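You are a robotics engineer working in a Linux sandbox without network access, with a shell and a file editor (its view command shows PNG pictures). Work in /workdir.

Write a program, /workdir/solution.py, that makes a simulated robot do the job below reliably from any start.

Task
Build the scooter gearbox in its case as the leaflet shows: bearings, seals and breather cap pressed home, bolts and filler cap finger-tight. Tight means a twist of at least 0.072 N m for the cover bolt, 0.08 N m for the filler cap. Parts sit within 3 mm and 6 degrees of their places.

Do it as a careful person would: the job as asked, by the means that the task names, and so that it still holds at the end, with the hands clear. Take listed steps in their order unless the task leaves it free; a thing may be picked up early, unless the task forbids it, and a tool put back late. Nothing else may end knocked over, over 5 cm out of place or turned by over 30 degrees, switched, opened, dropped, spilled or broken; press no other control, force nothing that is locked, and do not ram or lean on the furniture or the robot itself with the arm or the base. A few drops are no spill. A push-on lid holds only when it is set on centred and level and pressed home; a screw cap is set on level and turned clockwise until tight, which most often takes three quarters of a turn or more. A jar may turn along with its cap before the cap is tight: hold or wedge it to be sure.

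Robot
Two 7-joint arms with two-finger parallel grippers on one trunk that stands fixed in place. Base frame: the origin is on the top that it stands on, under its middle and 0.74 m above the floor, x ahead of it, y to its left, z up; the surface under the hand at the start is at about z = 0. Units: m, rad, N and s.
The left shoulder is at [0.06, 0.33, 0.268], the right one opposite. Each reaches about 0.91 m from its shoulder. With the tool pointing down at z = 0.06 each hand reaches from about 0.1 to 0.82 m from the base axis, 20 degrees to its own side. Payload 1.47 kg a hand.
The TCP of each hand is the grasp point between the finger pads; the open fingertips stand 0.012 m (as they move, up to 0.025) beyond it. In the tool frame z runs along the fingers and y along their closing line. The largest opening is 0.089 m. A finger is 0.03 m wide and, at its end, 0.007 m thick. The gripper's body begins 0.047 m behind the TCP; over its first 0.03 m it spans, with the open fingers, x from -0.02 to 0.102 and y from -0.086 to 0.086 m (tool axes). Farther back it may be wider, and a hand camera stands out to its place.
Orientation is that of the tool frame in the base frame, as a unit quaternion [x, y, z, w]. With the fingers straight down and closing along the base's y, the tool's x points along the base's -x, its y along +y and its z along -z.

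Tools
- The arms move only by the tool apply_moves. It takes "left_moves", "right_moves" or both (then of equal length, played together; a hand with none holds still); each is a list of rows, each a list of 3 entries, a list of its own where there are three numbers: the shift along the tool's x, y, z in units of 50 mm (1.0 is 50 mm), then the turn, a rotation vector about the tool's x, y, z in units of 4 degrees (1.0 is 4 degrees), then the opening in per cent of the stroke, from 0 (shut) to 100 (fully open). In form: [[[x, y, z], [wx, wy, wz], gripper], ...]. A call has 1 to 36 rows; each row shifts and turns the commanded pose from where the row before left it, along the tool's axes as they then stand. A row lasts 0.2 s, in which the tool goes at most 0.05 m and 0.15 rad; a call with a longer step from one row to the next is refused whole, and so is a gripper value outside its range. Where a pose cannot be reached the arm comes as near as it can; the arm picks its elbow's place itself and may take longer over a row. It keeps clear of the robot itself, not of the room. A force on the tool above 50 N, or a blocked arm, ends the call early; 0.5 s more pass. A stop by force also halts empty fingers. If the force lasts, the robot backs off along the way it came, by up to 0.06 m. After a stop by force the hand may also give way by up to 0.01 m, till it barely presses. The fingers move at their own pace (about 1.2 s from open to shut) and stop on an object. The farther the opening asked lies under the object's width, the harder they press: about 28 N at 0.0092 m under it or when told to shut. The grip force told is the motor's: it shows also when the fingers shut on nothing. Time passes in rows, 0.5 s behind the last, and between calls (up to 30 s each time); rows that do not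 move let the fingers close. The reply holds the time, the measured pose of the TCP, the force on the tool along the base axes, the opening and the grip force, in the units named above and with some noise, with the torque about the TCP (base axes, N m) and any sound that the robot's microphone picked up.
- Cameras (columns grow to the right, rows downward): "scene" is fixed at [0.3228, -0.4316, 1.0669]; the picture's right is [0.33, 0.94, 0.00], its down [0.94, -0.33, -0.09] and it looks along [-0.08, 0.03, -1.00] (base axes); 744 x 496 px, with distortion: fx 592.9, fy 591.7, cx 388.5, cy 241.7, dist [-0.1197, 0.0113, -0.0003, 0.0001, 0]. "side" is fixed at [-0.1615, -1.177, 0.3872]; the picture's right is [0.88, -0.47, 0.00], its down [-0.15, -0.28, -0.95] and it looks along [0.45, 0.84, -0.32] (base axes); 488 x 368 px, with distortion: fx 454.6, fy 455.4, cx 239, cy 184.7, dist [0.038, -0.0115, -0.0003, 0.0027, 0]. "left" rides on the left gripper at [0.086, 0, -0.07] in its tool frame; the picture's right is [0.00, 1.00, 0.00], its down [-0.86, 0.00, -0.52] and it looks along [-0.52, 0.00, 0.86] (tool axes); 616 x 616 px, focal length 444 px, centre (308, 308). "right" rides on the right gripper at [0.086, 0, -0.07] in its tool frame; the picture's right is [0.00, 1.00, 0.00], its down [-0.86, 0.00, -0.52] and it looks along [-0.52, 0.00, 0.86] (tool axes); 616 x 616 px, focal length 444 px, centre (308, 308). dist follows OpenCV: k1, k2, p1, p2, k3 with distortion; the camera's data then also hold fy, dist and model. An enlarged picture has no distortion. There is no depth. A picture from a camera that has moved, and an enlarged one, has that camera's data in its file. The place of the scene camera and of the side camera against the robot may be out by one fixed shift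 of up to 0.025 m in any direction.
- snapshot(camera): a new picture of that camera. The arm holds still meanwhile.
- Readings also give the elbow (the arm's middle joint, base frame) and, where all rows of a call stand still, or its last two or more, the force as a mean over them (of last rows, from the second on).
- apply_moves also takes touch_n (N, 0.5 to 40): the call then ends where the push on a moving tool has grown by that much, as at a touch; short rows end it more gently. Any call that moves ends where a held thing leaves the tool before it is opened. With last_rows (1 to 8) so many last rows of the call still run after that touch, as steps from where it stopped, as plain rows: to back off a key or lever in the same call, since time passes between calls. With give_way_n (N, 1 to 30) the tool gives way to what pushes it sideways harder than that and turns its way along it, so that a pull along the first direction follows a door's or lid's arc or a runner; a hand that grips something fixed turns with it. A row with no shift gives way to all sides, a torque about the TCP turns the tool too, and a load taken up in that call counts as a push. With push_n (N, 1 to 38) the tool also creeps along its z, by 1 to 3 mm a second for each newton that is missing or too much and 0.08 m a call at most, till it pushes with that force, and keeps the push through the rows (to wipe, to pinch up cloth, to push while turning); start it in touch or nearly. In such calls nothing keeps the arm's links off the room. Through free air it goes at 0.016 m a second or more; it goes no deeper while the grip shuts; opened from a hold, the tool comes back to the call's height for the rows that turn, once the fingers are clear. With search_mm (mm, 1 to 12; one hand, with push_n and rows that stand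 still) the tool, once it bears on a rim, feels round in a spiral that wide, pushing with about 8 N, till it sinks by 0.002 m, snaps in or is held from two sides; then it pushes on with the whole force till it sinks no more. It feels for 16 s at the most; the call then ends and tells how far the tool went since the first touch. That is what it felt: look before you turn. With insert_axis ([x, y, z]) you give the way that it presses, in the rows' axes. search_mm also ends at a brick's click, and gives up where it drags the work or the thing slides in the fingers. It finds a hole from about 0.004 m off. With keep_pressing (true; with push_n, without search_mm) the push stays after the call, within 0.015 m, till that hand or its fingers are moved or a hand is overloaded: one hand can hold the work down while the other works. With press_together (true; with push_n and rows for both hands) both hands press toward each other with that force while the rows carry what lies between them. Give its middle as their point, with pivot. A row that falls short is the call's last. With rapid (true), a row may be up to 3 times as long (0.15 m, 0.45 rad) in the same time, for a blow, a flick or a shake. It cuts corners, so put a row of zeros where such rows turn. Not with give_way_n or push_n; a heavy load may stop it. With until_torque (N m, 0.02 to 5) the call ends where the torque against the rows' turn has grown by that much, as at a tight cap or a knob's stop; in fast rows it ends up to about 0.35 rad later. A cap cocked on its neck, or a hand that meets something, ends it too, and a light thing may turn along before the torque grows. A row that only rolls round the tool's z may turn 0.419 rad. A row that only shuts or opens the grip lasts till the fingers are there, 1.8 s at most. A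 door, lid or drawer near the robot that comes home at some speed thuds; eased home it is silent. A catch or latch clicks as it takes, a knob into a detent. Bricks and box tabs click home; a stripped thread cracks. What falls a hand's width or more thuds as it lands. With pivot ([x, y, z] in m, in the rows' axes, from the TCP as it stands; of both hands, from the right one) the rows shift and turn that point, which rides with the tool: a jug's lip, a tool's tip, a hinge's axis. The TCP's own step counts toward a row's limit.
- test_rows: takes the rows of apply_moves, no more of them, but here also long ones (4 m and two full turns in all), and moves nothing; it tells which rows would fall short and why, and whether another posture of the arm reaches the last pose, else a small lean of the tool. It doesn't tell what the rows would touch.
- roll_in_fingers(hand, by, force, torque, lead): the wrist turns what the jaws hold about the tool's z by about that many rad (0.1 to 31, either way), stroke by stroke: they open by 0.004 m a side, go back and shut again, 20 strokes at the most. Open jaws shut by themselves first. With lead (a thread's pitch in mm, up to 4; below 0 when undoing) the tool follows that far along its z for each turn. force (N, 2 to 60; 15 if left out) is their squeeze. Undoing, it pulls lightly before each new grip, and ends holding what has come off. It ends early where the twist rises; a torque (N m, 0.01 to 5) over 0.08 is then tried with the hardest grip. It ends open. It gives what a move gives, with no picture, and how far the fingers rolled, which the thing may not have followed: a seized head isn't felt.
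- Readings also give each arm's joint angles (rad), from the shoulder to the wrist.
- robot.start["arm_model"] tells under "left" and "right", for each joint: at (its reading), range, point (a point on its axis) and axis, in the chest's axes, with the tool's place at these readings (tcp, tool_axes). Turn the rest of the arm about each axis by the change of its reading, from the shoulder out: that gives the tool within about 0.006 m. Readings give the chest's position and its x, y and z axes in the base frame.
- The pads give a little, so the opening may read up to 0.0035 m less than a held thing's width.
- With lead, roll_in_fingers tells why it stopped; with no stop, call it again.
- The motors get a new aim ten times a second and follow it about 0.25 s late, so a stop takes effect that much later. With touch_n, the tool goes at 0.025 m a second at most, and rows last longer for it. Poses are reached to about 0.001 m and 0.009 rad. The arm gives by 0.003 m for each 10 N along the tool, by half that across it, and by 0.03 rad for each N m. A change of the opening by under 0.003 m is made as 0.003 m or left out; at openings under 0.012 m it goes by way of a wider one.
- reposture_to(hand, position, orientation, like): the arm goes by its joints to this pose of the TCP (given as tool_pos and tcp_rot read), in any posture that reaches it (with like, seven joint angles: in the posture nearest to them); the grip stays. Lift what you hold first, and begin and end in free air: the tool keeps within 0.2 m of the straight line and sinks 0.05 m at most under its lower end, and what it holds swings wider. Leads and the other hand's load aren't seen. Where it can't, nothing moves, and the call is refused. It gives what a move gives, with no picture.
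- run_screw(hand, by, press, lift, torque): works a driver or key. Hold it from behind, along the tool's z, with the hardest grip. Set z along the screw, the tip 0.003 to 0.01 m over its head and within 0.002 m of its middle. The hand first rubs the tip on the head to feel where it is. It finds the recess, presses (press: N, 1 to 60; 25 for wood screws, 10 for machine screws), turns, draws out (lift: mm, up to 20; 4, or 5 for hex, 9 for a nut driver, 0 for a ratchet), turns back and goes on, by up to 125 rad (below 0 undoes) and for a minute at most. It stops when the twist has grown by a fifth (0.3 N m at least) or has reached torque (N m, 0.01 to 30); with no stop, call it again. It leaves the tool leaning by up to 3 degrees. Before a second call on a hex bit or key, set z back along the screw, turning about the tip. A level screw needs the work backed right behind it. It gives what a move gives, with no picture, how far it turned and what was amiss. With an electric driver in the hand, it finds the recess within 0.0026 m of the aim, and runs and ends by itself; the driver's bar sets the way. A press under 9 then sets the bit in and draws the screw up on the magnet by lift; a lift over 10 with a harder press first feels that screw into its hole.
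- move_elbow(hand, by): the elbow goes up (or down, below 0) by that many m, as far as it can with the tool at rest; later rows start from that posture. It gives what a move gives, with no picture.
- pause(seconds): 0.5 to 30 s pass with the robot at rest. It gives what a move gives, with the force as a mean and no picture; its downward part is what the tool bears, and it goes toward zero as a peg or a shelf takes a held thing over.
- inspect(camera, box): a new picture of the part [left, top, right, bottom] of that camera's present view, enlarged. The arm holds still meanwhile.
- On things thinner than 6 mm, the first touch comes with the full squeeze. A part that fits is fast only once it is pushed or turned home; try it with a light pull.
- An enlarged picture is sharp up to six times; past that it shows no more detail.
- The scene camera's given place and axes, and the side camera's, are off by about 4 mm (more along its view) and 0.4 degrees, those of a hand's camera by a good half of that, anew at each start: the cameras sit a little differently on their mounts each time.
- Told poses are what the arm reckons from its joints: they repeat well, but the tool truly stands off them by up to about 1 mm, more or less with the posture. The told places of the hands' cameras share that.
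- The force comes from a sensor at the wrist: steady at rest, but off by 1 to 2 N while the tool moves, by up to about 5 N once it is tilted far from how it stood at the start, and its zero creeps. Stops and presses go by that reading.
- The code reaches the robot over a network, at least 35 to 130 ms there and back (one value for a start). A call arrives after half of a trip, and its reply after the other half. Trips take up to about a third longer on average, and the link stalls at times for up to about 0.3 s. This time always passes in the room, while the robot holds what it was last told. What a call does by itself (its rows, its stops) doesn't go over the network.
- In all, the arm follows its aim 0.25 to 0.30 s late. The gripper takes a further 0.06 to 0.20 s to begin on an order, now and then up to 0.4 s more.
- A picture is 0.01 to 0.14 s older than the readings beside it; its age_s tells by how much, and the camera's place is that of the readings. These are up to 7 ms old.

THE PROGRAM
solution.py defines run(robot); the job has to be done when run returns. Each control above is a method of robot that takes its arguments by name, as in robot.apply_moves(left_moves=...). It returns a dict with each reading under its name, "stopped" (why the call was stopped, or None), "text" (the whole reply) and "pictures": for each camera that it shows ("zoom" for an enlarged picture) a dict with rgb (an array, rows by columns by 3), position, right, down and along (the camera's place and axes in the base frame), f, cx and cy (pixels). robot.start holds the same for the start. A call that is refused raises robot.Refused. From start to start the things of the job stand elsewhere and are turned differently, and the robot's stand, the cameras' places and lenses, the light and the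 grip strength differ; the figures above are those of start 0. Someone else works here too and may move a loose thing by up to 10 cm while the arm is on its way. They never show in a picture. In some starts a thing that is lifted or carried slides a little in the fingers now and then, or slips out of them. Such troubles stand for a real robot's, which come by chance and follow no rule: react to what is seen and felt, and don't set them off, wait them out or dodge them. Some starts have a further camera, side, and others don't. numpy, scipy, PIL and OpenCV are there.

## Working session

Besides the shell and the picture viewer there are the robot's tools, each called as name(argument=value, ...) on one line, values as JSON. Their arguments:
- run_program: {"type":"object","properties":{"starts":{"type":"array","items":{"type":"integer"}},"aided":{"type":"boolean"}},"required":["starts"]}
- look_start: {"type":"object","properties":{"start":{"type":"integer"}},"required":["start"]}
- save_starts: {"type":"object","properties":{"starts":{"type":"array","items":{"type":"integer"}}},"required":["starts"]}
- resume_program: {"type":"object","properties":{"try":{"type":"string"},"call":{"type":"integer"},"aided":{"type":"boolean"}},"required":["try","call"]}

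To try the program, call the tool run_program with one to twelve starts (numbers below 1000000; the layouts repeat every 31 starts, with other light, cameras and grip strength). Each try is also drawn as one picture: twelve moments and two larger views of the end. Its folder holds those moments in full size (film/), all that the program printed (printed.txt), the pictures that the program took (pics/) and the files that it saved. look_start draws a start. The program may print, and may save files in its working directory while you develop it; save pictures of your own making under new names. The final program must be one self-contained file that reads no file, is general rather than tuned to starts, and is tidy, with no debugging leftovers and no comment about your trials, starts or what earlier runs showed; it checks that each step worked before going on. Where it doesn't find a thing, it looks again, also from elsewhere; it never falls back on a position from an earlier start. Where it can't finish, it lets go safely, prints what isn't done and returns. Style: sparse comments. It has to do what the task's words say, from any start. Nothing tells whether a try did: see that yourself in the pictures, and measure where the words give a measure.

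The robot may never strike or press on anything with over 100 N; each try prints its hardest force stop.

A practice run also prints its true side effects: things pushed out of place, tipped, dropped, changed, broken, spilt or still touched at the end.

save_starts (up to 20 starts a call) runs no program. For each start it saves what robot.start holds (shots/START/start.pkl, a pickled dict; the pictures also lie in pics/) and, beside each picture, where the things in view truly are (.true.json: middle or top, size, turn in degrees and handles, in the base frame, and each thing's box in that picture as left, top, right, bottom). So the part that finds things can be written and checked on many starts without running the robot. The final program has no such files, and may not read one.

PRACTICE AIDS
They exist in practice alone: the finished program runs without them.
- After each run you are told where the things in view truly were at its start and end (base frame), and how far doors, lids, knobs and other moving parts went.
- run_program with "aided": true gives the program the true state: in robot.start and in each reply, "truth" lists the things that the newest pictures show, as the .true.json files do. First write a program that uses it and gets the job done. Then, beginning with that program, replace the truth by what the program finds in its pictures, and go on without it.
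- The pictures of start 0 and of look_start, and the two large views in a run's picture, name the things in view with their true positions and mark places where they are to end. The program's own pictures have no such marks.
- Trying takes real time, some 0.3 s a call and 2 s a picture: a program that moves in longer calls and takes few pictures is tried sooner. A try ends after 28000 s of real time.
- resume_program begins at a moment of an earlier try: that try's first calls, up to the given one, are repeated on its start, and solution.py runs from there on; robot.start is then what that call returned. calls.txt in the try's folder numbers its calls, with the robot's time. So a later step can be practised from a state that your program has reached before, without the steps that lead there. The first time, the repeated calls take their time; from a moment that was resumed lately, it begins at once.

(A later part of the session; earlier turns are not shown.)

```bash
cd /workdir && cat src/a_head.py src/b_parts.py src/g_run.py
```

```text
"""Builds the scooter gearbox with the right hand, in the order of the leaflet.

Lengths are in mm and angles in rad. Poses are 4 x 4 matrices in the robot's base frame.
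"""
from contextlib import suppress
from dataclasses import dataclass, replace
from functools import cache, cached_property, partial
from itertools import combinations, permutations, product
from operator import itemgetter

import cv2
import numpy as np
from scipy import ndimage
from scipy.optimize import least_squares
from scipy.spatial.distance import cdist
from scipy.spatial.transform import Rotation

DEG = np.pi / 180
FIRST, SECOND = itemgetter(0), itemgetter(1)


class Trouble(Exception):
    """A step did not work this time."""


class OutOfReach(Trouble):
    """The arm fell short of a pose."""


class GiveUp(Exception):
    """The job cannot go on."""


# Poses

def pose(xyz=(0, 0, 0), turn=(0, 0, 0)):
    matrix = np.eye(4)
    matrix[:3, :3] = Rotation.from_rotvec(turn).as_matrix()
    matrix[:3, 3] = xyz
    return matrix


def level(x, y, z, yaw=0.0):
    return pose((x, y, z), (0, 0, yaw))


def upright(x, y, z, yaw, pitch=0.0):
    """Tool pose with the fingers down; the camera looks towards the bearing yaw."""
    return level(x, y, z, yaw) @ pose(turn=(0, np.pi - pitch, 0))


def carry(matrix, points):
    return np.asarray(points, float) @ matrix[:3, :3].T + matrix[:3, 3]


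def inverse(matrix):
    return np.linalg.inv(matrix)


def turn_of(matrix):
    return Rotation.from_matrix(matrix[:3, :3]).as_rotvec()


def yaw_of(matrix):
    return np.arctan2(-matrix[0, 1], matrix[1, 1])


def tilt_of(matrix):
    return np.arccos(np.clip(matrix[2, 2], -1, 1))


def tipped(matrix, pivot, by):
    """A pose turned about a point so that its tilt grows by an angle."""
    way = np.arctan2(matrix[1, 2], matrix[0, 2])
    return pose(pivot, (-by * np.sin(way), by * np.cos(way), 0)) @ pose(-pivot) @ matrix


def levelled(matrix):
    """The nearest pose whose z axis points straight up or down."""
    return tipped(matrix, matrix[:3, 3], -wrap(tilt_of(matrix), np.pi))


def apart(a, b, lever):
    """How far two poses differ, with their turn measured at the end of a lever."""
    change = inverse(a) @ b
    return float(np.linalg.norm([*change[:3, 3], *(lever * turn_of(change))]))


def wrap(angle, period=2 * np.pi):
    return (angle + period / 2) % period - period / 2


def distance(a, b):
    return float(np.hypot(a[0] - b[0], a[1] - b[1]))


# Shapes. An edge point is x, y, z, its outward normal, and the side from which it shows (0: any, 1: near, -1: far).

def circle(radius, z, x=0.0, y=0.0, side=0):
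    angles = np.linspace(0, 2 * np.pi, int(np.clip(5 * radius, 24, 80)), endpoint=False)
    c, s = np.cos(angles), np.sin(angles)
    return np.c_[x + radius * c, y + radius * s, z + 0 * c, c, s, side + 0 * c]


def rings(z, *radii):
    return np.vstack([circle(radius, z) for radius in radii])


def moved(edges, by):
    return np.c_[carry(by, edges[:, :3]), edges[:, 3:5] @ by[:2, :2].T, edges[:, 5]]


def repeated(edges, count):
    return np.vstack([moved(edges, level(0, 0, 0, 2 * np.pi * i / count)) for i in range(count)])


def straight(x, y_from, y_to, z):
    return np.linspace((x, y_from, z, 1, 0, 0), (x, y_to, z, 1, 0, 0), 8)


def girth(profile, z):
    """The radius of a turned body at a height."""
    radii, heights = np.transpose(profile)
    return np.interp(-z, -heights, radii, 0, 0)


def silhouette(profile, eye):
    """The edges of a turned body that show from a point in its own frame; those along its axis have no normal."""
    edges = [circle(*corner) for corner in profile]
    for (radius, top), (_, foot) in zip(profile, profile[1:]):
        if top - foot > 3 and np.hypot(*eye[:2]) > 2 * radius:
            for side in (1, -1):
                angle = np.arctan2(eye[1], eye[0]) + side * np.arccos(radius / np.hypot(*eye[:2]))
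                ends = [(radius * np.cos(angle), radius * np.sin(angle), z, 0, 0, 0) for z in (top - 0.5, foot + 0.5)]
                edges.append(np.linspace(*ends, int(1.5 * (top - foot))))
    edges = np.vstack(edges)
    steps = np.geomspace(1, 4 * max(profile)[0], 16)[:, None] * eye / np.linalg.norm(eye)
    x, y, z = (edges[:, None, :3] + steps).T
    return edges[(np.hypot(x, y) >= girth(profile, z) - 0.2).all(0)]


# The case, its gasket and its cover share one plan, with x towards the output shaft.
INPUT, COUNTER, OUTPUT = (-57.8, 0.0), (-7.6, 0.0), (46.6, 0.0)
BOLT_HOLES = ((-87.55, -35.33), (87.55, 45.47), (87.55, -45.47), (-87.55, 35.33))
DOWEL_HOLES = ((-17.87, 58.3), (44.5, -61.25))
NIPPLE, FILLER_HOLE = (6.35, 34.13), (8.4, -34.14)
CAVITY = ((INPUT, 33.05), (COUNTER, 46.1), (OUTPUT, 48.05))
WALL, LUG = 6.15, 11.13


def beyond_cavity(points):
    angles = np.linspace(0, 2 * np.pi, 180, endpoint=False)
    normals = np.c_[np.cos(angles), np.sin(angles)]
    support = np.max([normals @ centre + radius for centre, radius in CAVITY], 0)
    return (np.asarray(points)[..., :2] @ normals.T - support).max(-1)


def contour(grown, z):
    """The cavity's outline, grown outwards."""
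    corners = np.vstack([circle(radius + grown, 0, *centre)[:, :2] for centre, radius in CAVITY])
    corners = cv2.convexHull(corners.astype(np.float32))[:, 0].astype(float)
    loop = np.vstack([corners, corners[:1]])
    lengths = np.r_[0, np.cumsum(np.linalg.norm(np.diff(loop, axis=0), axis=1))]
    x, y = (np.interp(np.arange(0, lengths[-1], 2.5), lengths, loop[:, i]) for i in (0, 1))
    normal = np.c_[np.roll(y, -1) - np.roll(y, 1), np.roll(x, 1) - np.roll(x, -1)]
    return np.c_[x, y, z + 0 * x, normal / np.linalg.norm(normal, axis=1, keepdims=True), 0 * x]


def flange(z, bolt_radius, dowel_radius, hollow):
    outer = contour(WALL, z)
    edges = [contour(0, z)] if hollow else []
    for centre in BOLT_HOLES + DOWEL_HOLES:
        lug = circle(LUG, z, *centre)
        outer = outer[np.linalg.norm(outer[:, :2] - centre, axis=1) > LUG + 1]
        edges += [lug[beyond_cavity(lug) > WALL + 1],
                  circle(bolt_radius if centre in BOLT_HOLES else dowel_radius, z, *centre)]
    return np.vstack(edges + [outer])


# Tints as log(red / green) and log(green / blue) with their spreads, then brightness against the surroundings.
TINTS = {
    "table": (0.24, 0.26, 0.10, 0.20, 0.0, 9.0),
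    "wood": (0.23, 0.35, 0.13, 0.20, 0.0, 9.0),
    "grey": (0.04, 0.02, 0.12, 0.18, 0.0, 9.0),
    "steel": (0.07, 0.05, 0.15, 0.2, 0.0, 9.0),
    "bright": (0.04, 0.03, 0.13, 0.20, 0.9, 9.0),
    "dark": (0.03, 0.0, 0.12, 0.18, 0.0, 0.95),
    "hole": (0.17, 0.14, 0.18, 0.24, 0.0, 1.0),
    "blue": (-0.32, -0.42, 0.25, 0.25, 0.0, 9.0),
    "red": (0.78, 0.10, 0.22, 0.15, 0.0, 9.0),
    "brown": (0.47, 0.17, 0.12, 0.13, 0.0, 9.0),
    "orange": (0.57, 0.64, 0.20, 0.36, 0.0, 9.0),
    "yellow": (0.18, 0.64, 0.16, 0.20, 0.0, 9.0),
    "green": (-0.34, 0.27, 0.20, 0.20, 0.0, 9.0),
}


@dataclass(frozen=True, eq=False)
class Kind:
    """A kind of part; its frame lies in the middle of its top face.

    It is searched for by its rims and by the tints at its probes, and measured by its edges, which repeat
    with the period. It lies raised above the table if it comes on a stand. The search ignores finer detail.
    When it has fallen it is known by its profile (radius, z) and its skin's tints, tilted by up to topple degrees.
    """
    name: str
    height: float
    radius: float
    rims: np.ndarray
    probes: tuple
    edges: np.ndarray
    period: float = 0.0
    raised: float = 0.0
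    detail: float = 0.2
    profile: tuple = ()
    skin: tuple = ()
    topple: float = 180.0

    @cached_property
    def fallen(self):
        if not self.profile:
            return self
        edges = np.vstack([self.edges, self.rims]) if self.radius > 30 else partial(silhouette, self.profile)
        return replace(self, probes=self.probes[:1] * (len(self.skin) > 1), edges=edges)

    @property
    def flanged(self):
        """Whether it has the plan of the case, and so fits only one way."""
        return self.period > np.pi

    @property
    def top(self):
        return self.height + self.raised

    @property
    def size(self):
        return float(np.hypot(self.radius, self.height / 2))

    def middle(self, place):
        return carry(place, (0, 0, -self.height / 2))


def ring_part(name, height, radius, radii, skin, *probes):
    probes = tuple((tint, circle(at, 0)) for tint, at in probes)
    upper = [(at, 0) for at in radii] + [(radius, radii[-1] - radius)]
    lower = [(at, -height - z) for at, z in upper[::-1]]
    return Kind(name, height, radius, rings(0, *radii), (*probes, ("table", circle(radius + 5, -height / 2))),
                rings(0, *radii), profile=(*upper, *lower), skin=skin, topple=90)


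def shaft(name, height, radius, steps, *profile):
    probes = (("bright", circle(3.0, 0)), ("grey", circle(radius - 2, 24 - height, side=1)),
              ("wood", circle(17, 10 - height, side=1)))
    edges = np.vstack([circle(*profile[0])] + [circle(*profile[step], side=1) for step in steps])
    return Kind(name, height, radius, circle(*profile[0]), probes, edges, raised=6, profile=profile, skin=("steel",))


def gear(name, height, radius, hub, recess, hole, raised, *profile):
    probes = (("grey", circle(hub[-1] - 2.5, 0)), ("grey", circle(recess[0] + 2, recess[1])))
    edges = np.vstack([rings(0, *hub), repeated(circle(*hole), 6)])
    return Kind(name, height, radius, np.vstack([rings(0, *hub), circle(*recess)]), probes, edges, 60 * DEG, raised,
                profile=(*((at, 0) for at in hub), *profile), skin=("steel",), topple=45)


def flange_part(name, height, holes, hollow, tint, raised=0.0, more=np.zeros((0, 6))):
    edges = flange(0, *holes, hollow)
    return Kind(name, height, 105, edges, ((tint, contour(3, 0)),), np.vstack([edges, more]), 360 * DEG, raised)


LARGE_BEARING = ring_part("large bearing", 12, 20, (9.16, 11.16, 17.34, 19.06), ("steel", "dark"),
                          ("dark", 14.2), ("bright", 10.2))
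MEDIUM_BEARING = ring_part("medium bearing", 11, 17.5, (8.16, 10.16, 14.86, 16.58), ("steel", "blue"), ("blue", 12.5))
SMALL_BEARING = ring_part("small bearing", 10, 16, (6.7, 8.66, 13.38, 15.04), ("steel", "red"), ("red", 11))
DOWEL = ring_part("dowel", 18, 6, (3.94, 5.14), ("steel",), ("bright", 4.6), ("hole", 1.5))
OUTPUT_SEAL = ring_part("output seal", 9, 16, (8.6, 15.24), ("dark",), ("dark", 10.2), ("dark", 13.5))
INPUT_SEAL = ring_part("input seal", 9, 13, (7.76, 12.12), ("brown",), ("brown", 10))
BREATHER = replace(ring_part("breather cap", 15, 7.5, (5.5,), ("dark",), ("dark", 1.5), ("dark", 4.6)),
                   rims=np.vstack([circle(5.5, 0), circle(7.5, -2)]),
                   edges=np.vstack([circle(5.5, 0), circle(7.5, -2), circle(7.5, -15, side=1)]),
                   profile=((5.5, 0), (7.5, -2), (7.5, -15), (4.3, -15)), topple=180)
FLUTE = np.array([(12.52, 0, 0, 1, 0, 0), (11.13, 1.96, 0, 0.985, 0.174, 0),
                  (11.85, 1.13, 0, 0.62, 0.78, 0), (11.85, -1.13, 0, 0.62, -0.78, 0)])
FILLER = replace(ring_part("filler cap", 21, 12.5, (11.9,), ("orange",), ("orange", 3), ("orange", 9)),
                 edges=repeated(FLUTE, 18), period=20 * DEG, detail=0.9, topple=180,
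                 profile=((12.3, 0), (12.3, -13.5), (5.7, -13.5), (5.7, -20.5)))
OUTPUT_SHAFT = shaft("output shaft", 92, 12, (4, 5, 6), (6.22, 0), (8.3, -2), (8.3, -48), (9.73, -50), (9.73, -68.85),
                     (11.97, -68.85), (11.97, -83.7), (7.3, -83.7), (7.3, -91.5))
INPUT_SHAFT = shaft("input shaft", 82, 10.5, (2,), (5.54, 0), (7.35, -1.8), (7.35, -57), (10.5, -57), (10.5, -73.6),
                    (4.8, -73.6), (4.8, -81.5))
COUNTERSHAFT = gear("countershaft", 52, 39, (5.52,), (31.9, -31), (4.95, -33.45, 21.97), 6, (7.35, -1.8), (7.35, -13),
                    (14, -13), (14, -31), (31.9, -31), (38, -31), (38, -43.5), (6.3, -43.5), (6.3, -52))
FINAL_GEAR = gear("final gear", 22, 43, (9.87, 15.02), (34.85, -10), (5.93, -12.55, 24.95), 0, (15.02, -10),
                  (34.85, -10), (42, -10), (42, -22))
WASHER = Kind("thrust washer", 2, 13, rings(0, 7.7, 13), (("yellow", circle(10.3, 0)), ("hole", circle(3, 0))),
              rings(0, 7.7, 13), raised=14, profile=((7.7, 0), (13, 0), (13, -2)), skin=("yellow",), topple=60)
RAILS = repeated(np.vstack([straight(x, side * 13, side * 19, -2) for x in (7, 11.2) for side in (1, -1)]), 2)
BOLT = Kind("bolt", 36, 8.5, circle(6.8, 0), (("yellow", circle(4, 0)), ("yellow", circle(7, -9))),
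            np.vstack([repeated(straight(6.07, -2.6, 2.6, 0), 6), circle(8.47, -9.34, side=1),
                       circle(8.47, -10.26, side=1), circle(3.8, -33.6, side=1)]), 60 * DEG,
            profile=((6.5, 0), (6.5, -9.3), (8.47, -9.8), (3.9, -10.3), (3.9, -35)), skin=("yellow",))
CASE = flange_part("case", 63.7, (4.0, 5.97), True, "grey")
GASKET = flange_part("gasket", 1.2, (4.57, 6.37), True, "green", 12)
COVER = flange_part("cover", 6, (4.4, 6.2), False, "grey", more=np.vstack(
    [circle(radius, 12, *centre) for centre, radii in ((INPUT, (13.17, 18.1)), (OUTPUT, (16.19, 21.12)))
     for radius in radii] + [circle(6.08, 3, *FILLER_HOLE)]))




def run(robot):
    fitter, spare = Fitter(robot), Hand(robot, "left")
    remaining = list(SEATS)
    try:
        spare.rise_to(390)
        spare.line(upright(320, 170, 400, -20 * DEG))
        fitter.prepare()
        while remaining:
            fitter.install(remaining[0])
            remaining.pop(0)
    except Exception as trouble:
        print(f"Stopped: {trouble}. Not fitted: {', '.join(seat.kind.name for seat in remaining)}.")
        with suppress(robot.Refused):
            fitter.back_off()
    else:
        print("The gearbox is assembled.")
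    with suppress(Trouble, robot.Refused):
        fitter.hand.rise_to(240)
```

```bash
cd /workdir && cat src/f_job.py | sed -n 1,380p
```

```text
# The job

@dataclass(frozen=True)
class Grasp:
    """The fingertips go depth below the part's top and close on width, at a spot and in one of the turns.

    They come opened by play more than that, and the hand leans about the part's x axis.
    A hand with a pitch takes the part with the lower corners of the fingers alone.
    """
    depth: float
    width: float
    turns: tuple = tuple(range(0, 360, 10))
    spot: tuple = (0.0, 0.0)
    play: float = 12.0
    lean: float = 0.0
    pitch: float = 0.0

    @property
    def opening(self):
        return self.width + self.play

    def tool_at(self, place, yaw):
        tilt = tilt_of(place)
        lean = np.cross((0, 0, 1), place[:3, 2]) / np.sinc(tilt / np.pi) * (4 * DEG < tilt < 90 * DEG)
        tips = pose(carry(place, (*self.spot, -self.depth)), lean - self.lean * place[:3, 0])
        return tips @ upright(0, 0, 0, yaw, self.pitch) @ pose((-15 * bool(self.pitch), 0, -tip_reach(self.width)))

    def by_corners(self, depth):
        """The grasp for a part that stands out from what is round it by no more than depth."""
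        return replace(self, depth=depth, turns=self.turns if any(self.spot) else Grasp.turns, play=5, pitch=10 * DEG)


@dataclass(frozen=True)
class Seat:
    """Where a part belongs: a spot on the case's plan and the height of its top.

    The hand comes turned by turn degrees against the case. On its way down the part passes gates: at each it may
    catch at the first height over its home and is through at the second. It is lowered to stop over its home, or
    until it bears with limit N. It is then let go, pressed with the fingers opened to press, or screwed with a lead.
    """
    kind: Kind
    spot: tuple
    height: float
    turn: float
    gates: tuple
    stop: float
    limit: float = 6.0
    press: float = None
    lead: float = None

    def takes(self, place, home):
        """Whether a part with that pose needs no more than its pressing or screwing."""
        proud = self.gates[-1][1] if self.lead or self.press is not None else 2
        x, y, z = (place - home)[:3, 3]
        return np.hypot(x, y) < 2.5 and z < proud + 0.5 and tilt_of(place) < 5 * DEG


GRASPS = {
    LARGE_BEARING: Grasp(6.5, 39.6), MEDIUM_BEARING: Grasp(6, 34.6), SMALL_BEARING: Grasp(5.5, 31.6),
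    OUTPUT_SHAFT: Grasp(28, 16.6), INPUT_SHAFT: Grasp(28, 14.7), COUNTERSHAFT: Grasp(10.5, 14.7),
    FINAL_GEAR: Grasp(8.5, 30), WASHER: Grasp(4.5, 26, (90, 270)), DOWEL: Grasp(12.5, 12),
    GASKET: Grasp(5, 6.3, (-4, 176), (-3.5, -49.3)), COVER: Grasp(-3.3, 36.2, (90, 270), INPUT, lean=7 * DEG),
    BOLT: Grasp(6.5, 13, tuple(range(30, 360, 60)), play=10),
    OUTPUT_SEAL: Grasp(5, 32), INPUT_SEAL: Grasp(5, 26), BREATHER: Grasp(9, 14.5),
    FILLER: Grasp(8, 24.5, tuple(range(0, 360, 20))),
}
SEATS = (
    Seat(SMALL_BEARING, INPUT, 25.7, 0, ((8, 5.5),), 4.3, press=0),
    Seat(MEDIUM_BEARING, COUNTER, 26.7, 180, ((8, 5),), 3.8, press=0),
    Seat(LARGE_BEARING, OUTPUT, 27.7, 180, ((8, 4.5),), 3.3, press=0),
    Seat(OUTPUT_SHAFT, OUTPUT, 112, 180, ((8, 2),), 0),
    Seat(INPUT_SHAFT, INPUT, 100, 0, ((8, 2),), 0),
    Seat(COUNTERSHAFT, COUNTER, 71, 180, ((14, 10.5), (8, 2)), 0),
    Seat(FINAL_GEAR, OUTPUT, 65, 180, ((69, 64.5), (20, 15), (3, 2.5)), -1),
    Seat(WASHER, COUNTER, 60, 180, ((13, 6),), 4),
    Seat(DOWEL, DOWEL_HOLES[0], 73.6, 285, ((8, 6.5),), 3, 13, press=0),
    Seat(DOWEL, DOWEL_HOLES[1], 73.6, 105, ((8, 6.5),), 3, 13, press=0),
    Seat(GASKET, (0, 0), 65.3, 0, ((10, 7.5),), 5, 2),
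    Seat(COVER, (0, 0), 71.1, 0, ((47, 41), (35, 29), (9, 1.8)), -1.5, 8),
    *(Seat(BOLT, hole, 82, turn, ((25, 20), (11, 10.5)), 6, 4, lead=1.25)
      for hole, turn in zip(BOLT_HOLES, (205, 230, 215, 265))),
    Seat(OUTPUT_SEAL, OUTPUT, 88.4, 180, ((32.6, 27), (5, 3.8)), 1.5, press=19.5),
    Seat(INPUT_SEAL, INPUT, 88.4, 180, ((20.6, 15), (5, 3.8)), 1.5, press=17.5),
    Seat(BREATHER, NIPPLE, 89.5, 270, ((8.3, 5.5),), 1, press=0),
    Seat(FILLER, FILLER_HOLE, 88.6, 180, ((7, 6.1),), 2.5, 4, lead=1.5),
)
PROBES = ((0, 0), (0.9, 0), (-0.9, 0), (0, 0.9), (0, -0.9), (1.8, 0), (-1.8, 0), (1.2, 1.5), (-1.2, -1.5),
          (1.2, -1.5), (-1.2, 1.5))
SLIDE = (1.5, 0.3, 3, 2.5 * DEG, 5 * DEG, 2 * DEG)
ODD_PLAY = 8.0
RACKED = (OUTPUT_SHAFT, INPUT_SHAFT, COUNTERSHAFT, WASHER, GASKET, BOLT)
PRESSED_RINGS = (SMALL_BEARING, MEDIUM_BEARING, LARGE_BEARING, OUTPUT_SEAL, INPUT_SEAL)
FLOOR = 24.0
FREE_SPOTS = tuple(product(range(80, 381, 30), (-700, -660, -620, -580)))
TIGHT = 0.12  # N m


@cache
def odd_holds(kind):
    """Other ways to hold a part: a merit, the tool's pose in the part's frame, the width, and the pose when set down.

    It is set down upright if the hold allows, or so nearly that it rights itself, or else on its side.
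    """
    tip, holds, rests = tip_reach(GRASPS[kind].width), [], []
    stand = 3 if kind is WASHER else STAND_TOP
    axis = np.linspace((0, 0, -0.1), (0, 0, 0.1 - kind.height), 4 * kind.height)
    pad = np.array([(x, 0, tip - back) for x in range(-16, 17, 2) for back in range(-1, 36)])
    for tilt in (0, *(8, -8, 16, -16) * (kind not in RACKED), *(90, -90) * (kind.height > 1.5 * kind.radius)):
        tilted = pose(turn=(0, tilt * DEG, 0)) @ pose((0, 0, kind.height / 2))
        floor = (stand - kind.raised if kind in RACKED and not tilt else -0.5 - 3 * (abs(tilt) > 45)) - kind.height
        rests.append((abs(tilt) / 8, pose((0, 0, -kind.height - lowest_of(kind, tilted))) @ tilted, floor))
    stations = np.arange(2, kind.height - 1, max(2, kind.height / 9)) if kind.height > 3 else [kind.height / 2]
    for lean, side, bite, station in product(range(-150, 151, 10), (-12, -9, 0, 9, 12), (1, 2.5, 4, 6, 9), stations):
        tool = pose((0, 0, -station), (0, np.pi - lean * DEG, 0)) @ pose((side, 0, bite - tip))
        x, _, z = carry(tool, pad).T
        width = 2 * np.sqrt(np.max(girth(kind.profile, z) ** 2 - x ** 2, initial=0))
        x, _, z = carry(inverse(tool), axis).T
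        thick = 2 * girth(kind.profile, axis[:, 2]) > width - 2
        covered = np.sum((abs(x) < 14) & (abs(z - tip + 15) < 14.3) & thick) / 4
        if covered < min(3.5, 0.6 * kind.height) or width > 60 or z.min() < tip - 60:
            continue
        costs = [(cost + 3 * (np.pi - tilt_of(rest @ tool)) ** 2, rest) for cost, rest, floor in rests
                 if (rest @ tool)[2, 2] < -0.45 and carry(rest @ tool, hull(round(width)))[:, 2].min() > floor]
        if costs:
            cost, rest = min(costs, key=FIRST)
            merit = min(covered, 10) / 2 + min(bite, 4) / 2 - abs(side) / 10 - station / 30 - cost
            holds.append((merit, tool, width, rest))
    return holds


def rolling_poses(kind, place, yaw):
    """The tool's poses before and after rolling a ring from its face onto its rim, and from there over."""
    x, y, table = place[:3, 3] - (0, 0, kind.height)
    tip = tip_reach(GRASPS[kind].width)
    return [[upright(x, y, table + height, yaw, pitch * DEG) @ pose((side, 0, bite - tip)) for pitch, height in ends]
            for side, bite, *ends in ((11.5, 2, (-64, kind.height / 2), (23, kind.radius)),
                                      (0, 4, (-28, kind.radius), (24, 0.6 * kind.radius + 0.4 * kind.height)))]


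def raising_poses(place):
    """About where the tool will be to stand up a part that lies on its side, even if it rolls a little."""
    yaws = np.arctan2(place[1, 2], place[0, 2]) + np.array([-20, 20]) * DEG
    return [upright(*place[:3, 3], yaw, -60 * DEG) @ pose((0, 0, -15)) for yaw in yaws if tilt_of(place) > 45 * DEG]


def nearest_turn(kind, place, yaw):
    """The yaw nearest to the given one at which the fingers suit a part."""
    if kind.period:
        yaw += min(wrap(yaw_of(place) + np.array(GRASPS[kind].turns) * DEG - yaw), key=abs)
    return yaw


def leeway(kind, across, along, tilt):
    return across, across, along, tilt, tilt, 0.05 if kind.period else 1e-3


class Fitter:
    def __init__(self, robot):
        self.hand = Hand(robot, "right")
        self.bench = Bench(self.hand)
        self.kind = None
        self.grasp = None
        self.origin = None
        self.held = None
        self.seen = None
        self.clearness = 0.0
        self.free = None
        self.home = None
        self.missed = []

    # Taking a part

    def at_seat(self, seat, turn):
        """The hand's pose at a seat; a part that fits only one way is held with that turn."""
        home = self.bench.case @ level(*seat.spot, seat.height - CASE.top)
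        return self.grasp.tool_at(home, yaw_of(home) + (turn if seat.kind.flanged else seat.turn * DEG))

    def promise(self, tool, opening, discs, enough):
        """The room for the open fingers on their way to a pose; less if they missed the part with such a grip."""
        gap = min(enough, *(room(drawn_back(tool, by), opening, discs) for by in (0, 20)))
        return gap - sum(np.interp(apart(tool, other, 15), (0, 7, 25), (8, 5, 0)) for other in self.missed)

    def best_grip(self, seat, place):
        """The best usual grip: its promise, the tool's pose, and a posture in which the wrist need not flip with it."""
        discs, grips = self.bench.obstacles(place), []
        for turn in np.array(self.grasp.turns) * DEG:
            tool, end = self.grasp.tool_at(place, yaw_of(place) + turn), self.at_seat(seat, turn)
            flipped = cramped(tool) or cramped(end) and distance(tool[:3, 3], SHOULDER) < FLIPPED_REACH
            wrists = [wrist_angle(tool, flipped), wrist_angle(end, flipped or cramped(end))]
            promise = self.promise(tool, self.grasp.opening, discs, 15)
            effort = abs(wrists[0] - wrists[1]) + 100 * np.maximum(np.abs(wrists) - 2.5, 0).sum()
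            grips.append((promise - effort, promise, tool, flipped))
        _, promise, tool, flipped = max(grips, key=FIRST)
        return promise - 100 * (tilt_of(place) > 35 * DEG), tool, flipped

    def odd_grip(self, kind, place):
        """The best other grip: merit, promise, the poses of part and tool, the width, and the pose when set down."""
        discs, grips, best = self.bench.obstacles(place), [], (-100, -300)
        discs = discs[np.linalg.norm(discs[:, :2] - place[:2, 3], axis=1) < discs[:, 2] + 300]
        spins = [level(0, 0, 0, turn * DEG + np.arctan2(place[2, 1], place[2, 0])) for turn in range(0, 360, 10)]
        for spin, (merit, hold, width, rest) in product(spins, odd_holds(kind)):
            tool = place @ spin @ hold
            if tool[2, 2] < -0.45 and abs(tool[2, 1]) < 0.6:
                grips.append((merit - 2 * (1 + tool[2, 2]) - 4 * abs(tool[2, 1]), tool, width, rest @ spin.T))
        for merit, tool, width, rest in sorted(grips, key=FIRST, reverse=True):
            if merit + 12 > best[0] and merit - strain(tool) + 12 > best[0]:
                promise = self.promise(tool, width + ODD_PLAY, discs, 6)
                best = max(best, (merit - strain(tool) + 2 * promise, promise, place, tool, width, rest), key=FIRST)
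        return best

    def look_closely(self, kind, place):
        """The pose of a loose part as seen from just above it."""
        view = self.hand.view_of(carry(place, ((0, 0, 0), (0, 0, -kind.height))), kind.radius + 14)
        found, share = measure(view, kind, place, 14, leeway(kind, 2, 0.1, 0.004))
        for guess in (levelled(place), place) if self.hand.left_at is not None else ():
            other, better = measure(view, kind, at_rest(kind, guess), 14, leeway(kind, 2, 2, 0.05))
            found, share = (at_rest(kind, other), better) if better > 1.1 * share else (at_rest(kind, found), share)
        dbg("look", kind.name, found[:3, 3] - place[:3, 3], found[2, 3] - kind.top, tilt_of(found) / DEG, share)
        if share < 0.4:
            raise Trouble(f"the {kind.name} is no longer where it was")
        if share > 0.85:
            self.bench.trust(place)
        return found

    def hover(self, kind, tool, flipped, opening):
        """Brings the open hand to above a pose."""
        self.hand.asked = opening
        self.bench.go_over(drawn_back(tool, self.grasp.depth + (110 if kind.flanged else 45)), flipped)

    def pick(self, seat, known):
        """Takes a part with its usual grip; one that does not lie well for that is set right instead."""
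        hand, kind = self.hand, seat.kind
        self.bench.forget(known)
        self.bench.tried.append((kind, known[:3, 3]))
        if self.missed:
            hand.left_at = known[:3, 3]
        if kind.height < 3 and hand.left_at is not None:
            self.grasp = self.grasp.by_corners(kind.height)
        elif kind is WASHER and self.origin:
            known = known @ level(0, 0, 0, yaw_of(self.origin[0]) - yaw_of(known))
        grasp, (promise, tool, flipped) = self.grasp, self.best_grip(seat, known)
        dbg("usual", promise, tilt_of(known) / DEG)
        awkward = promise < (-4 if hand.left_at is None else 1.5) or len(self.missed) > 3
        if awkward and kind.profile and (not grasp.pitch or tilt_of(known) > 10 * DEG):
            ways = [known] + [other_way_up(kind, known)] * (kind is DOWEL)
            _, other, *grip = max((self.odd_grip(kind, way) for way in ways), key=FIRST)
            dbg("odd", other, grip and (grip[1][:3, 2], grip[2], tilt_of(grip[3]) / DEG))
            if other > promise or other > 0:
                self.set_right(kind, *grip)
                raise Trouble(f"the {kind.name} had to be set right")
        if promise < -80:
            raise GiveUp(f"the {kind.name} lies where the fingers cannot take it")
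        self.missed.append(tool)
        self.hover(kind, tool, flipped, grasp.opening)
        place = self.look_closely(kind, known)
        yaw = nearest_turn(kind, place, yaw_of(tool))
        self.origin = self.origin or (place, yaw)
        self.close_on(kind, grasp.tool_at(place, yaw), grasp.width, max(2.5, grasp.depth - kind.height + 1))
        self.learn_hold(kind, place)
        self.lift(place)

    def close_on(self, kind, tool, width, slack, squeeze=STROKE):
        hand = self.hand
        if not hand.line(drawn_back(tool, abs(self.grasp.depth) + 12), step=15, touch_n=5):
            hand.line(tool, step=3, rest=1, touch_n=5)
        if hand.xyz[2] > tool[2, 3] + slack:
            raise Trouble(f"the fingers met something beside the {kind.name}")
        if self.grasp.pitch:
            hand.shift(z=-2.5, step=1.5, touch_n=2)
            hand.bear_down(11)
        hand.grip(max(width - squeeze, 0))
        if self.grasp.pitch:
            hand.ease()
        dbg("grip", hand.opening, hand.xyz - tool[:3, 3], hand.force, hand.grip_force)
        if not width - 2.5 < hand.opening < width + slack or hand.grip_force < 1.2:
            raise Trouble(f"the fingers missed the {kind.name}")
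        self.kind = kind

    def lift(self, place):
        self.hand.holds = self.hand.opening
        self.hand.shift(z=25, step=5)
        self.missed.clear()
        self.bench.trust(place)

    def learn_hold(self, kind, place):
        """Measures the gripped part while it still rests, so that its height is known."""
        hand = self.hand
        view = hand.view_of(carry(place, kind.edges[:, :3]), 8)
        doubt = 0.01 if hand.left_at is None or abs(lowest_of(kind, place)) < 0.1 else 1
        resting, self.clearness = fit([view], kind.edges, place, leeway(kind, 2, doubt, 0.02), (2, 1, 0.5, 0.25))
        seen = fit([view], kind.edges, resting, leeway(kind, 1, 1, 0.02))[0]
        self.held, self.seen = inverse(hand.pose) @ resting, inverse(hand.pose) @ seen
        dbg("ref", (inverse(hand.pose) @ place)[:3, 3], self.held[:3, 3], self.seen[:3, 3], self.seen[:2, 2] / DEG, self.clearness)
        if self.clearness < 0.25:
            raise Trouble(f"the fingers have no proper hold of the {kind.name}")

    def check_hold(self):
        """Measures how the part has shifted in the fingers."""
        if self.seen is None:
            return
        hand, kind = self.hand, self.kind
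        expected = hand.pose @ self.seen
        view = hand.view_of(carry(expected, kind.edges[:, :3]), 8)
        reaches = (4, 2, 1, 0.5, 0.25) if kind.flanged else (1, 0.5, 0.25)
        place, share = fit([view], kind.edges, expected, leeway(kind, 1, 1, 0.02), reaches)
        if share < 0.85 * self.clearness:
            guesses = search_about(view, kind, expected, hand.pose @ pose((0, 0, 21)), SLIDE)
            other, better = max((fit([view], kind.edges, guess, leeway(kind, 1, 1, 0.04)) for guess in guesses),
                                key=SECOND)
            dbg("wide", share, better)
            if better > 1.15 * share:
                place, share = other, better
        seen = inverse(hand.pose) @ place
        shift = (seen - self.seen)[:3, 3]
        sight = (self.seen[:3, 3] - LENS) / np.linalg.norm(self.seen[:3, 3] - LENS)
        dbg("hold", self.held[:3, 3], shift, np.cross(shift, sight)[1], seen[:2, 2] / DEG, share)
        if share < 0.45 * self.clearness:
            raise Trouble(f"the {kind.name} sits badly in the fingers")
        if not kind.flanged and abs(np.cross(shift, sight)[1]) < 0.35:
            # Distance from the lens is the least sure, so it is kept unless the part has moved across the picture.
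            shift -= sight * (shift @ sight)
            seen[:3, 3] = self.seen[:3, 3] + shift
        self.held = seen if kind.flanged else pose(self.held[:3, 3] + shift, turn_of(seen))
        self.seen = seen

    # Setting it in

    def locate(self, seat):
        """Measures the case anew by its uppermost layer; gives a part's pose when home."""
        kind, height = self.bench.layer
        place, view = self.bench.case @ level(0, 0, height - CASE.top), self.hand.view()
        fits = [fit([view], kind.edges, place @ level(x, y, 0), (1, 1, 0.5, 0.002, 0.002, 0.003), (1.5, 0.7, 0.35))
                for x, y in product((0, -2.5, 2.5, -5, 5), repeat=2)]
        found, share = max(fits, key=lambda entry: entry[1] - 0.025 * apart(entry[0], place, 0))
        dbg("locate", found[:3, 3] - place[:3, 3], (yaw_of(found) - yaw_of(place)) / DEG, share)
        return (found if share > 0.22 else place) @ level(*seat.spot, seat.height - height)

    def holding_at(self, home, yaw, above=0.0):
        """The tool pose that holds the part level over its home; a round part is turned so that the hand has yaw."""
        if not self.kind.flanged:
            home = level(*home[:3, 3], yaw - yaw_of(inverse(self.held)))
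        return pose((0, 0, above)) @ home @ inverse(self.held)

    def over(self, home):
        """How far the held part is above its home."""
        return (self.hand.pose @ self.held)[2, 3] - home[2, 3]

    def take_to(self, place, yaw, above):
        tool = self.holding_at(place, yaw)
        flipped = cramped(tool) or self.hand.flipped and abs(wrist_angle(tool, True)) < 2.7
        self.bench.carry_to(pose((0, 0, above)) @ tool, flipped, self.kind, self.held)

    def bring(self, seat, yaw):
        """Brings the held part to just short of its seat and measures both; gives the part's pose when home."""
        hand = self.hand
        self.take_to(self.home, yaw, max(seat.gates[0][0], CASE.top + self.kind.height - seat.height) + 16)
        self.check_hold()
        if tilt_of(self.held) < 175 * DEG - self.grasp.lean - self.grasp.pitch:
            raise Trouble(f"the {self.kind.name} hangs askew in the fingers")
        if hand.line(self.holding_at(self.locate(seat), yaw, seat.gates[0][0] + 5), step=15, rest=1, touch_n=6):
            raise Trouble(f"the {self.kind.name} met something above its seat")
        self.check_hold()
        return self.locate(seat)

    def line_up(self, tool):
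        """Goes to a pose just short of a gate and makes sure that the part's foot is centred there."""
        hand, foot = self.hand, carry(self.held, (0, 0, -self.kind.height))
        aim = tool
        for _ in range(4):
            if hand.line(aim, step=3, touch_n=6):
                break
            miss = carry(hand.pose, foot) - carry(tool, foot)
            dbg("lined", miss)
            if np.hypot(*miss[:2]) < 0.4:
                break
            aim = pose(miss * (-0.5, -0.5, 0)) @ aim
            hand.shift(z=3)

    def feed(self, home, stop, limit):
        """Lowers the part in small steps, giving way sideways, until it is down to stop over its home or it bears."""
```

```bash
cd /workdir && cat src/f_job.py | sed -n 380,700p
```

```text
        """Lowers the part in small steps, giving way sideways, until it is down to stop over its home or it bears."""
        hand, free = self.hand, self.free
        for _ in range(int(self.over(home) - stop) + 8):
            push = hand.force - free
            if self.over(home) < stop + 0.4 or push[2] > limit:
                break
            hand.shift(*0.2 * push[:2] * (np.hypot(*push[:2]) > 1), -1.3)
        dbg("fed", self.over(home), hand.force - free)

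    def enter(self, home, yaw, gates, stop, limit, sweep=1.0):
        """Takes the part down through the gates, feeling round for each one at which it catches."""
        hand, held = self.hand, self.held
        self.free = hand.force
        for number, (mouth, through) in enumerate(gates):
            for tried, (x, y) in enumerate(PROBES):
                if tried or not number:
                    shift = sweep * level(0, 0, 0, yaw)[:3, :2] @ (x, y)
                    self.line_up(self.holding_at(pose(shift) @ home, yaw, mouth + 2))
                elif self.over(home) > mouth + 4:
                    hand.shift(z=mouth + 2 - self.over(home), step=2, touch_n=4)
                self.feed(home, through - 1.2 if number + 1 < len(gates) else stop, limit)
                if self.over(home) < through:
                    break
                hand.ease()
                hand.shift(z=max(mouth + 5 - self.over(home), 3), step=2)
                self.check_hold()
                if tilt_of(inverse(held) @ self.held) > 6 * DEG:
                    raise Trouble(f"the {self.kind.name} has been pushed askew in the fingers")
            else:
                raise Trouble(f"the {self.kind.name} does not go into its seat")

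    def let_go(self, play):
        hand = self.hand
        hand.ease()
        hand.grip(hand.opening + play)
        hand.shift(z=abs(self.grasp.depth) + 10, step=5)

    def press(self, seat, home, yaw):
        """Presses a part home with the fingertips."""
        hand = self.hand
        tool = upright(*home[:3, 3] + (0, 0, tip_reach(seat.press)), yaw)
        hand.grip(seat.press)
        if hand.tips > home[2, 3] + 30:
            hand.line(pose((0, 0, 20)) @ tool, step=10, touch_n=4)
        hand.line(pose((0, 0, -2)) @ tool, step=1.5, touch_n=4)
        dbg("touch", hand.tips - home[2, 3])
        for force in (15, 28, 38, 46, 49):
            if hand.snapped or force > 40 and hand.tips < home[2, 3] + 0.7:
                break
            hand.bear_down(force)
            dbg("press", hand.tips - home[2, 3], hand.force, hand.snapped)
        proud = hand.tips - home[2, 3]
        hand.ease()
        hand.shift(z=10, step=5)
        if not hand.snapped and proud > (2 if seat.kind is DOWEL else 1.2):
            raise Trouble(f"the {seat.kind.name} stands proud of its seat")

    def sight(self, kind, home, above):
        """The pose of a part that stands about so far above its home, and the share of its edges that show."""
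        view = self.hand.view_of(carry(pose((0, 0, above)) @ home, kind.edges[:, :3]), 8)
        guesses = [pose((0, 0, above + step)) @ home for step in (0, -2, 2, 4)]
        if 0 < kind.period < np.pi:
            guesses = [best_turn(view, kind.edges, guess, kind.period)[1] for guess in guesses]
        fits = [fit([view], kind.edges, guess, leeway(kind, 0.5, 1, 0.01), (1.5, 0.7, 0.3)) for guess in guesses]
        place, share = max(fits, key=SECOND)
        dbg("sight", kind.name, (place - home)[:3, 3], place[:2, 2] / DEG, share)
        return place, share

    def screw(self, seat, home, above):
        """Runs a part that stands so far above its home down its thread and tightens it."""
        hand, kind, stopped = self.hand, seat.kind, False
        hand.ease()
        for _ in range(9):
            if not hand.holds:
                hand.grip(self.grasp.width + 8)
                place, share = self.sight(kind, home, above)
                if share < 0.3:
                    raise Trouble(f"the {kind.name} does not show in its hole")
                above = place[2, 3] - home[2, 3]
                yaw = yaw_of(hand.pose) + 60 * DEG * (hand.reading("joint angles")[6] > -1.8)
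                hand.line(self.grasp.tool_at(place, nearest_turn(kind, place, yaw)), step=3)
                if stopped and self.tighten():
                    hand.shift(z=self.grasp.depth + 10, step=5)
                    return
            rolled, stopped = hand.roll(13, seat.lead)
            above = max(above - seat.lead * rolled / (2 * np.pi), 0)
        raise Trouble(f"the {kind.name} does not come tight")

    def tighten(self):
        """Turns the part in small steps until it holds a steady twist."""
        hand, opening = self.hand, self.hand.opening
        twists, zero = [], hand.twist
        hand.grip(0)
        while len(twists) < 20 and not (len(twists) > 2 and min(twists[-3:]) > TIGHT):
            hand.line(hand.aim @ pose(turn=(0, 0, 1.5 * DEG)))
            twists.append(hand.twist - zero)
        dbg("twists", zero, np.array(twists), hand.opening)
        hand.grip(opening)
        return min(twists[-3:]) > TIGHT

    def confirm(self, seat, home):
        kind = seat.kind
        self.hand.rise_to(seat.height + (120 if kind.flanged else 70), step=15)
        place, share = self.sight(kind, home, 0)
        proud = seat.press is None and place[2, 3] > home[2, 3] + (3.5 if seat.lead else 2)
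        if share < 0.35 or proud or tilt_of(place) > 4.5 * DEG:
            raise Trouble(f"the {kind.name} does not sit in its place")

    # Starting over

    def set_down(self, place, yaw):
        """Lowers the held part onto the table or into its stand and lets go of it."""
        hand = self.hand
        try:
            self.check_hold()
            self.enter(place, yaw, ((18, 5),), -1, 4, 1.5)
        except Trouble:
            if not hand.holds:
                raise
            hand.line(self.holding_at(place, yaw, -2), step=1.5, touch_n=3)
        down = self.over(place) < 6
        self.let_go(6)
        if down:
            self.bench.loose.append((self.kind, place))
            hand.left_at = None

    def resting_place(self, rest):
        """A place and a yaw of the hand for setting down the held part, which will have the pose rest there."""
        kind, discs = self.kind, self.bench.standing()
        stands = tilt_of(rest) < 45 * DEG
        if stands and kind in RACKED:
            places = [self.origin[0] if self.origin else level(*self.bench.last_seen[kind])]
        else:
            places = [level(*spot, kind.height) for spot in FREE_SPOTS]
            places.sort(key=lambda place: -clearance(kind, place, discs))

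        def merit(option):
            tool = self.holding_at(*option)
            wrist_out = distance(wrist_of(tool), SHOULDER) - distance(tool[:3, 3], SHOULDER)
            return sum(min(room(each, self.hand.opening + 6, discs), 15) - strain(each)
                       for each in (tool, *raising_poses(tool @ self.held @ rest))) + wrist_out / 100

        return max(product(places[:6], np.arange(0, 360, 15) * DEG), key=merit)

    def set_right(self, kind, place, tool, width, rest):
        """Takes a part that lies badly with an odd grip and sets it down where and as it can be taken better."""
        hand = self.hand
        self.missed.append(tool)
        self.hover(kind, tool, cramped(tool), width + ODD_PLAY)
        self.close_on(kind, tool, width, 4.6)
        self.held, self.seen = inverse(hand.pose) @ place @ inverse(rest), None
        self.held[1, 3] = 0
        self.lift(place)
        place, yaw = self.resting_place(rest)
        tool = self.holding_at(place, yaw)
        dbg("rest", place[:3, 3], yaw / DEG, tilt_of(rest) / DEG, tool[:3, 2])
        self.bench.go_over(pose((0, 0, 45)) @ tool, cramped(tool), 260)
        self.set_down(place, yaw)
        if tilt_of(rest) > 45 * DEG:
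            self.bench.forget(place)
            hand.left_at = place[:3, 3]

    def comes_out(self, seat, yaw):
        """Tries a ring in its seat with a light pull; if it comes, the hand holds it.

        So little of it stands out that the fingers may ride over it; they then try from another side, or more gently.
        """
        hand = self.hand
        self.grasp = grasp = self.grasp.by_corners(min(self.grasp.depth, seat.height - FLOOR))
        for squeeze, turn in product((3, 0.3, 0.7, 1.5, 0, 0.5), (0, 7, -7, 14, -14)):
            hand.grip(grasp.opening)
            with suppress(Trouble):
                self.close_on(seat.kind, grasp.tool_at(self.home, yaw + turn * DEG), grasp.width, 2.5, squeeze)
                self.held, self.seen, hand.holds = inverse(hand.pose) @ self.home, None, hand.opening
                if hand.shift(z=12, step=1.5, touch_n=6):
                    break
                return True
        self.let_go(3)
        return False

    def turn_over(self, kind):
        """Sets the held ring down where there is room and rolls it over onto its other face."""
        hand, width, discs = self.hand, GRASPS[kind].width, self.bench.standing()
        places = [level(*spot, kind.height) for spot in FREE_SPOTS]

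        def merit(option):
            tools = [tool for ends in rolling_poses(kind, *option) for tool in ends]
            gaps = [room(tool @ pose((0, 0, -back)), width + 6, discs) for tool in tools for back in (0, 100)]
            return min(*gaps, clearance(kind, option[0], discs) - 15, 20) - 3 * max(map(strain, tools))

        place, yaw = max(product(places, np.arange(0, 360, 20) * DEG), key=merit)
        dbg("turn over", place[:3, 3], yaw / DEG, merit((place, yaw)))
        self.origin = place, yaw
        hand.rise_to(self.bench.built_up + kind.height + 35, step=5)
        self.take_to(place, yaw, 30)
        self.set_down(place, yaw)
        self.bench.forget(place)
        hand.left_at = place[:3, 3]
        hand.grip(width + 6)
        hand.through([pose((0, 0, 35)) @ tool for tool in (hand.aim, rolling_poses(kind, place, yaw)[0][0])])
        for start, end in rolling_poses(kind, self.look_closely(kind, place), yaw):
            hand.line(pose((0, 0, 4)) @ start, step=6, touch_n=4)
            hand.line(start, step=1.5, touch_n=3)
            hand.grip(0)
            dbg("rolling", hand.opening, hand.xyz - start[:3, 3], hand.force)
            if abs(hand.opening - width) > 2.5:
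                break
            hand.through([pose((0, 0, 12)) @ tool for tool in (start, end)])
            hand.line(pose((0, 0, -2)) @ end, step=1.5, touch_n=2)
            hand.ease()
            dbg("rolled", hand.opening, hand.xyz - end[:3, 3], hand.force)
            hand.grip(width + 4)

    def back_off(self):
        """Puts back what the hand still holds and takes the open hand away."""
        hand = self.hand
        with suppress(Trouble):
            if hand.holds and self.seen is not None:
                hand.ease()
                hand.rise_to(self.bench.built_up + self.kind.height + 30, step=5)
                self.take_to(*self.origin, 30)
                self.set_down(*self.origin)
        with suppress(Trouble):
            if hand.holds:
                hand.line(at_height(hand.aim, 30), step=5, touch_n=4)
        hand.holds = 0.0
        with suppress(Trouble):
            hand.ease()
            if hand.grip_force > 2:
                hand.grip(min(hand.opening + 6, STROKE))
            hand.line(drawn_back(hand.aim, 30), step=5)

    def revisit(self, seat):
        """The pose of a part that left the fingers at its seat, if it is still there."""
        kind, mouth = seat.kind, seat.gates[0][0]
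        tool = self.at_seat(seat, 0)
        self.hover(kind, pose((0, 0, mouth)) @ tool, cramped(tool), self.grasp.opening)
        self.home = self.locate(seat)
        view = self.hand.view_of(carry(self.home, ((0, 0, 0), (0, 0, mouth))), kind.radius + 12)
        guesses = [pose((0, 0, z)) @ self.home for z in np.arange(0, mouth + 4, 4)]
        place, share = max((measure(view, kind, guess, 6, leeway(kind, 2, 2, 0.05)) for guess in guesses),
                           key=SECOND)
        dbg("revisit", (place - self.home)[:3, 3], place[:2, 2] / DEG, share, view.tinted(replace(kind, probes=kind.probes[:1]), place))
        if share < 0.5 or view.tinted(replace(kind, probes=kind.probes[:1]), place) < 0.3:
            return None
        if kind.profile and distance(place[:3, 3], self.home[:3, 3]) > 2.5:
            score, leaning = self.bench.examine(kind, kind.middle(place)[:2], 80, 20)
            return at_rest(kind, leaning) if score > SURE else place
        return place

    def find(self, seat):
        """Where the part is: at its seat if it left the fingers there, where it has fallen, or where it was seen."""
        place, left_at = None, self.hand.left_at
        if left_at is not None and distance(left_at, self.home[:3, 3]) < 30 + np.hypot(*GRASPS[seat.kind].spot):
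            place = self.revisit(seat)
        if left_at is not None and place is None:
            place = self.bench.hunt(seat.kind, left_at)
        return self.bench.where(seat.kind) if place is None else place

    def attempt(self, seat):
        hand, kind, self.grasp = self.hand, seat.kind, GRASPS[seat.kind]
        place, yaw = self.find(seat), yaw_of(self.at_seat(seat, 0))
        dbg("found", kind.middle(place), tilt_of(place) / DEG)
        if seat.takes(place, self.home):
            self.hover(kind, self.grasp.tool_at(place, yaw), cramped(self.at_seat(seat, 0)), self.grasp.opening)
        else:
            self.pick(seat, place)
            self.home = self.bring(seat, yaw)
            hand.snapped = False
            self.enter(self.home, yaw, seat.gates, seat.stop, seat.limit)
            place = hand.pose @ self.held
            if not seat.lead:
                self.let_go(3 if seat.height < CASE.top and seat.press is not None else 6)
        if seat.lead:
            self.screw(seat, self.home, (place - self.home)[2, 3])
        elif seat.press is not None:
            self.press(seat, self.home, yaw)
            if kind in PRESSED_RINGS and not hand.snapped and self.comes_out(seat, yaw):
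                self.turn_over(kind)
                raise Trouble(f"the {kind.name} did not hold and has been turned over")
            if kind is not DOWEL and not hand.snapped:
                print(f"The {kind.name} is down in its seat, but was not heard to snap in.")
        self.confirm(seat, self.home)

    def install(self, seat):
        hand, bench, kind = self.hand, self.bench, seat.kind
        self.home = bench.case @ level(*seat.spot, seat.height - CASE.top)
        self.origin, self.missed, hand.left_at, hand.snapped = None, [], None, False
        for _ in range(15):
            try:
                self.attempt(seat)
                break
            except (Trouble, hand.robot.Refused, ValueError, cv2.error) as trouble:
                dbg("TROUBLE", trouble)
                print(f"{trouble}; starting over")
                self.back_off()
        else:
            raise GiveUp(f"the {kind.name} could not be fitted")
        bench.wanted[kind] -= 1
        bench.fitted.append((kind, self.home))
        bench.built_up = max(bench.built_up, seat.height)
        if kind.flanged:
            bench.layer = (kind, seat.height)

    def prepare(self):
        for shift in (0, 30, -30):
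            self.bench = Bench(self.hand)
            with suppress(Trouble):
                self.bench.survey(shift)
                self.bench.calibrate()
                return self.bench.note_stands()
        raise GiveUp("the case could not be measured")
```

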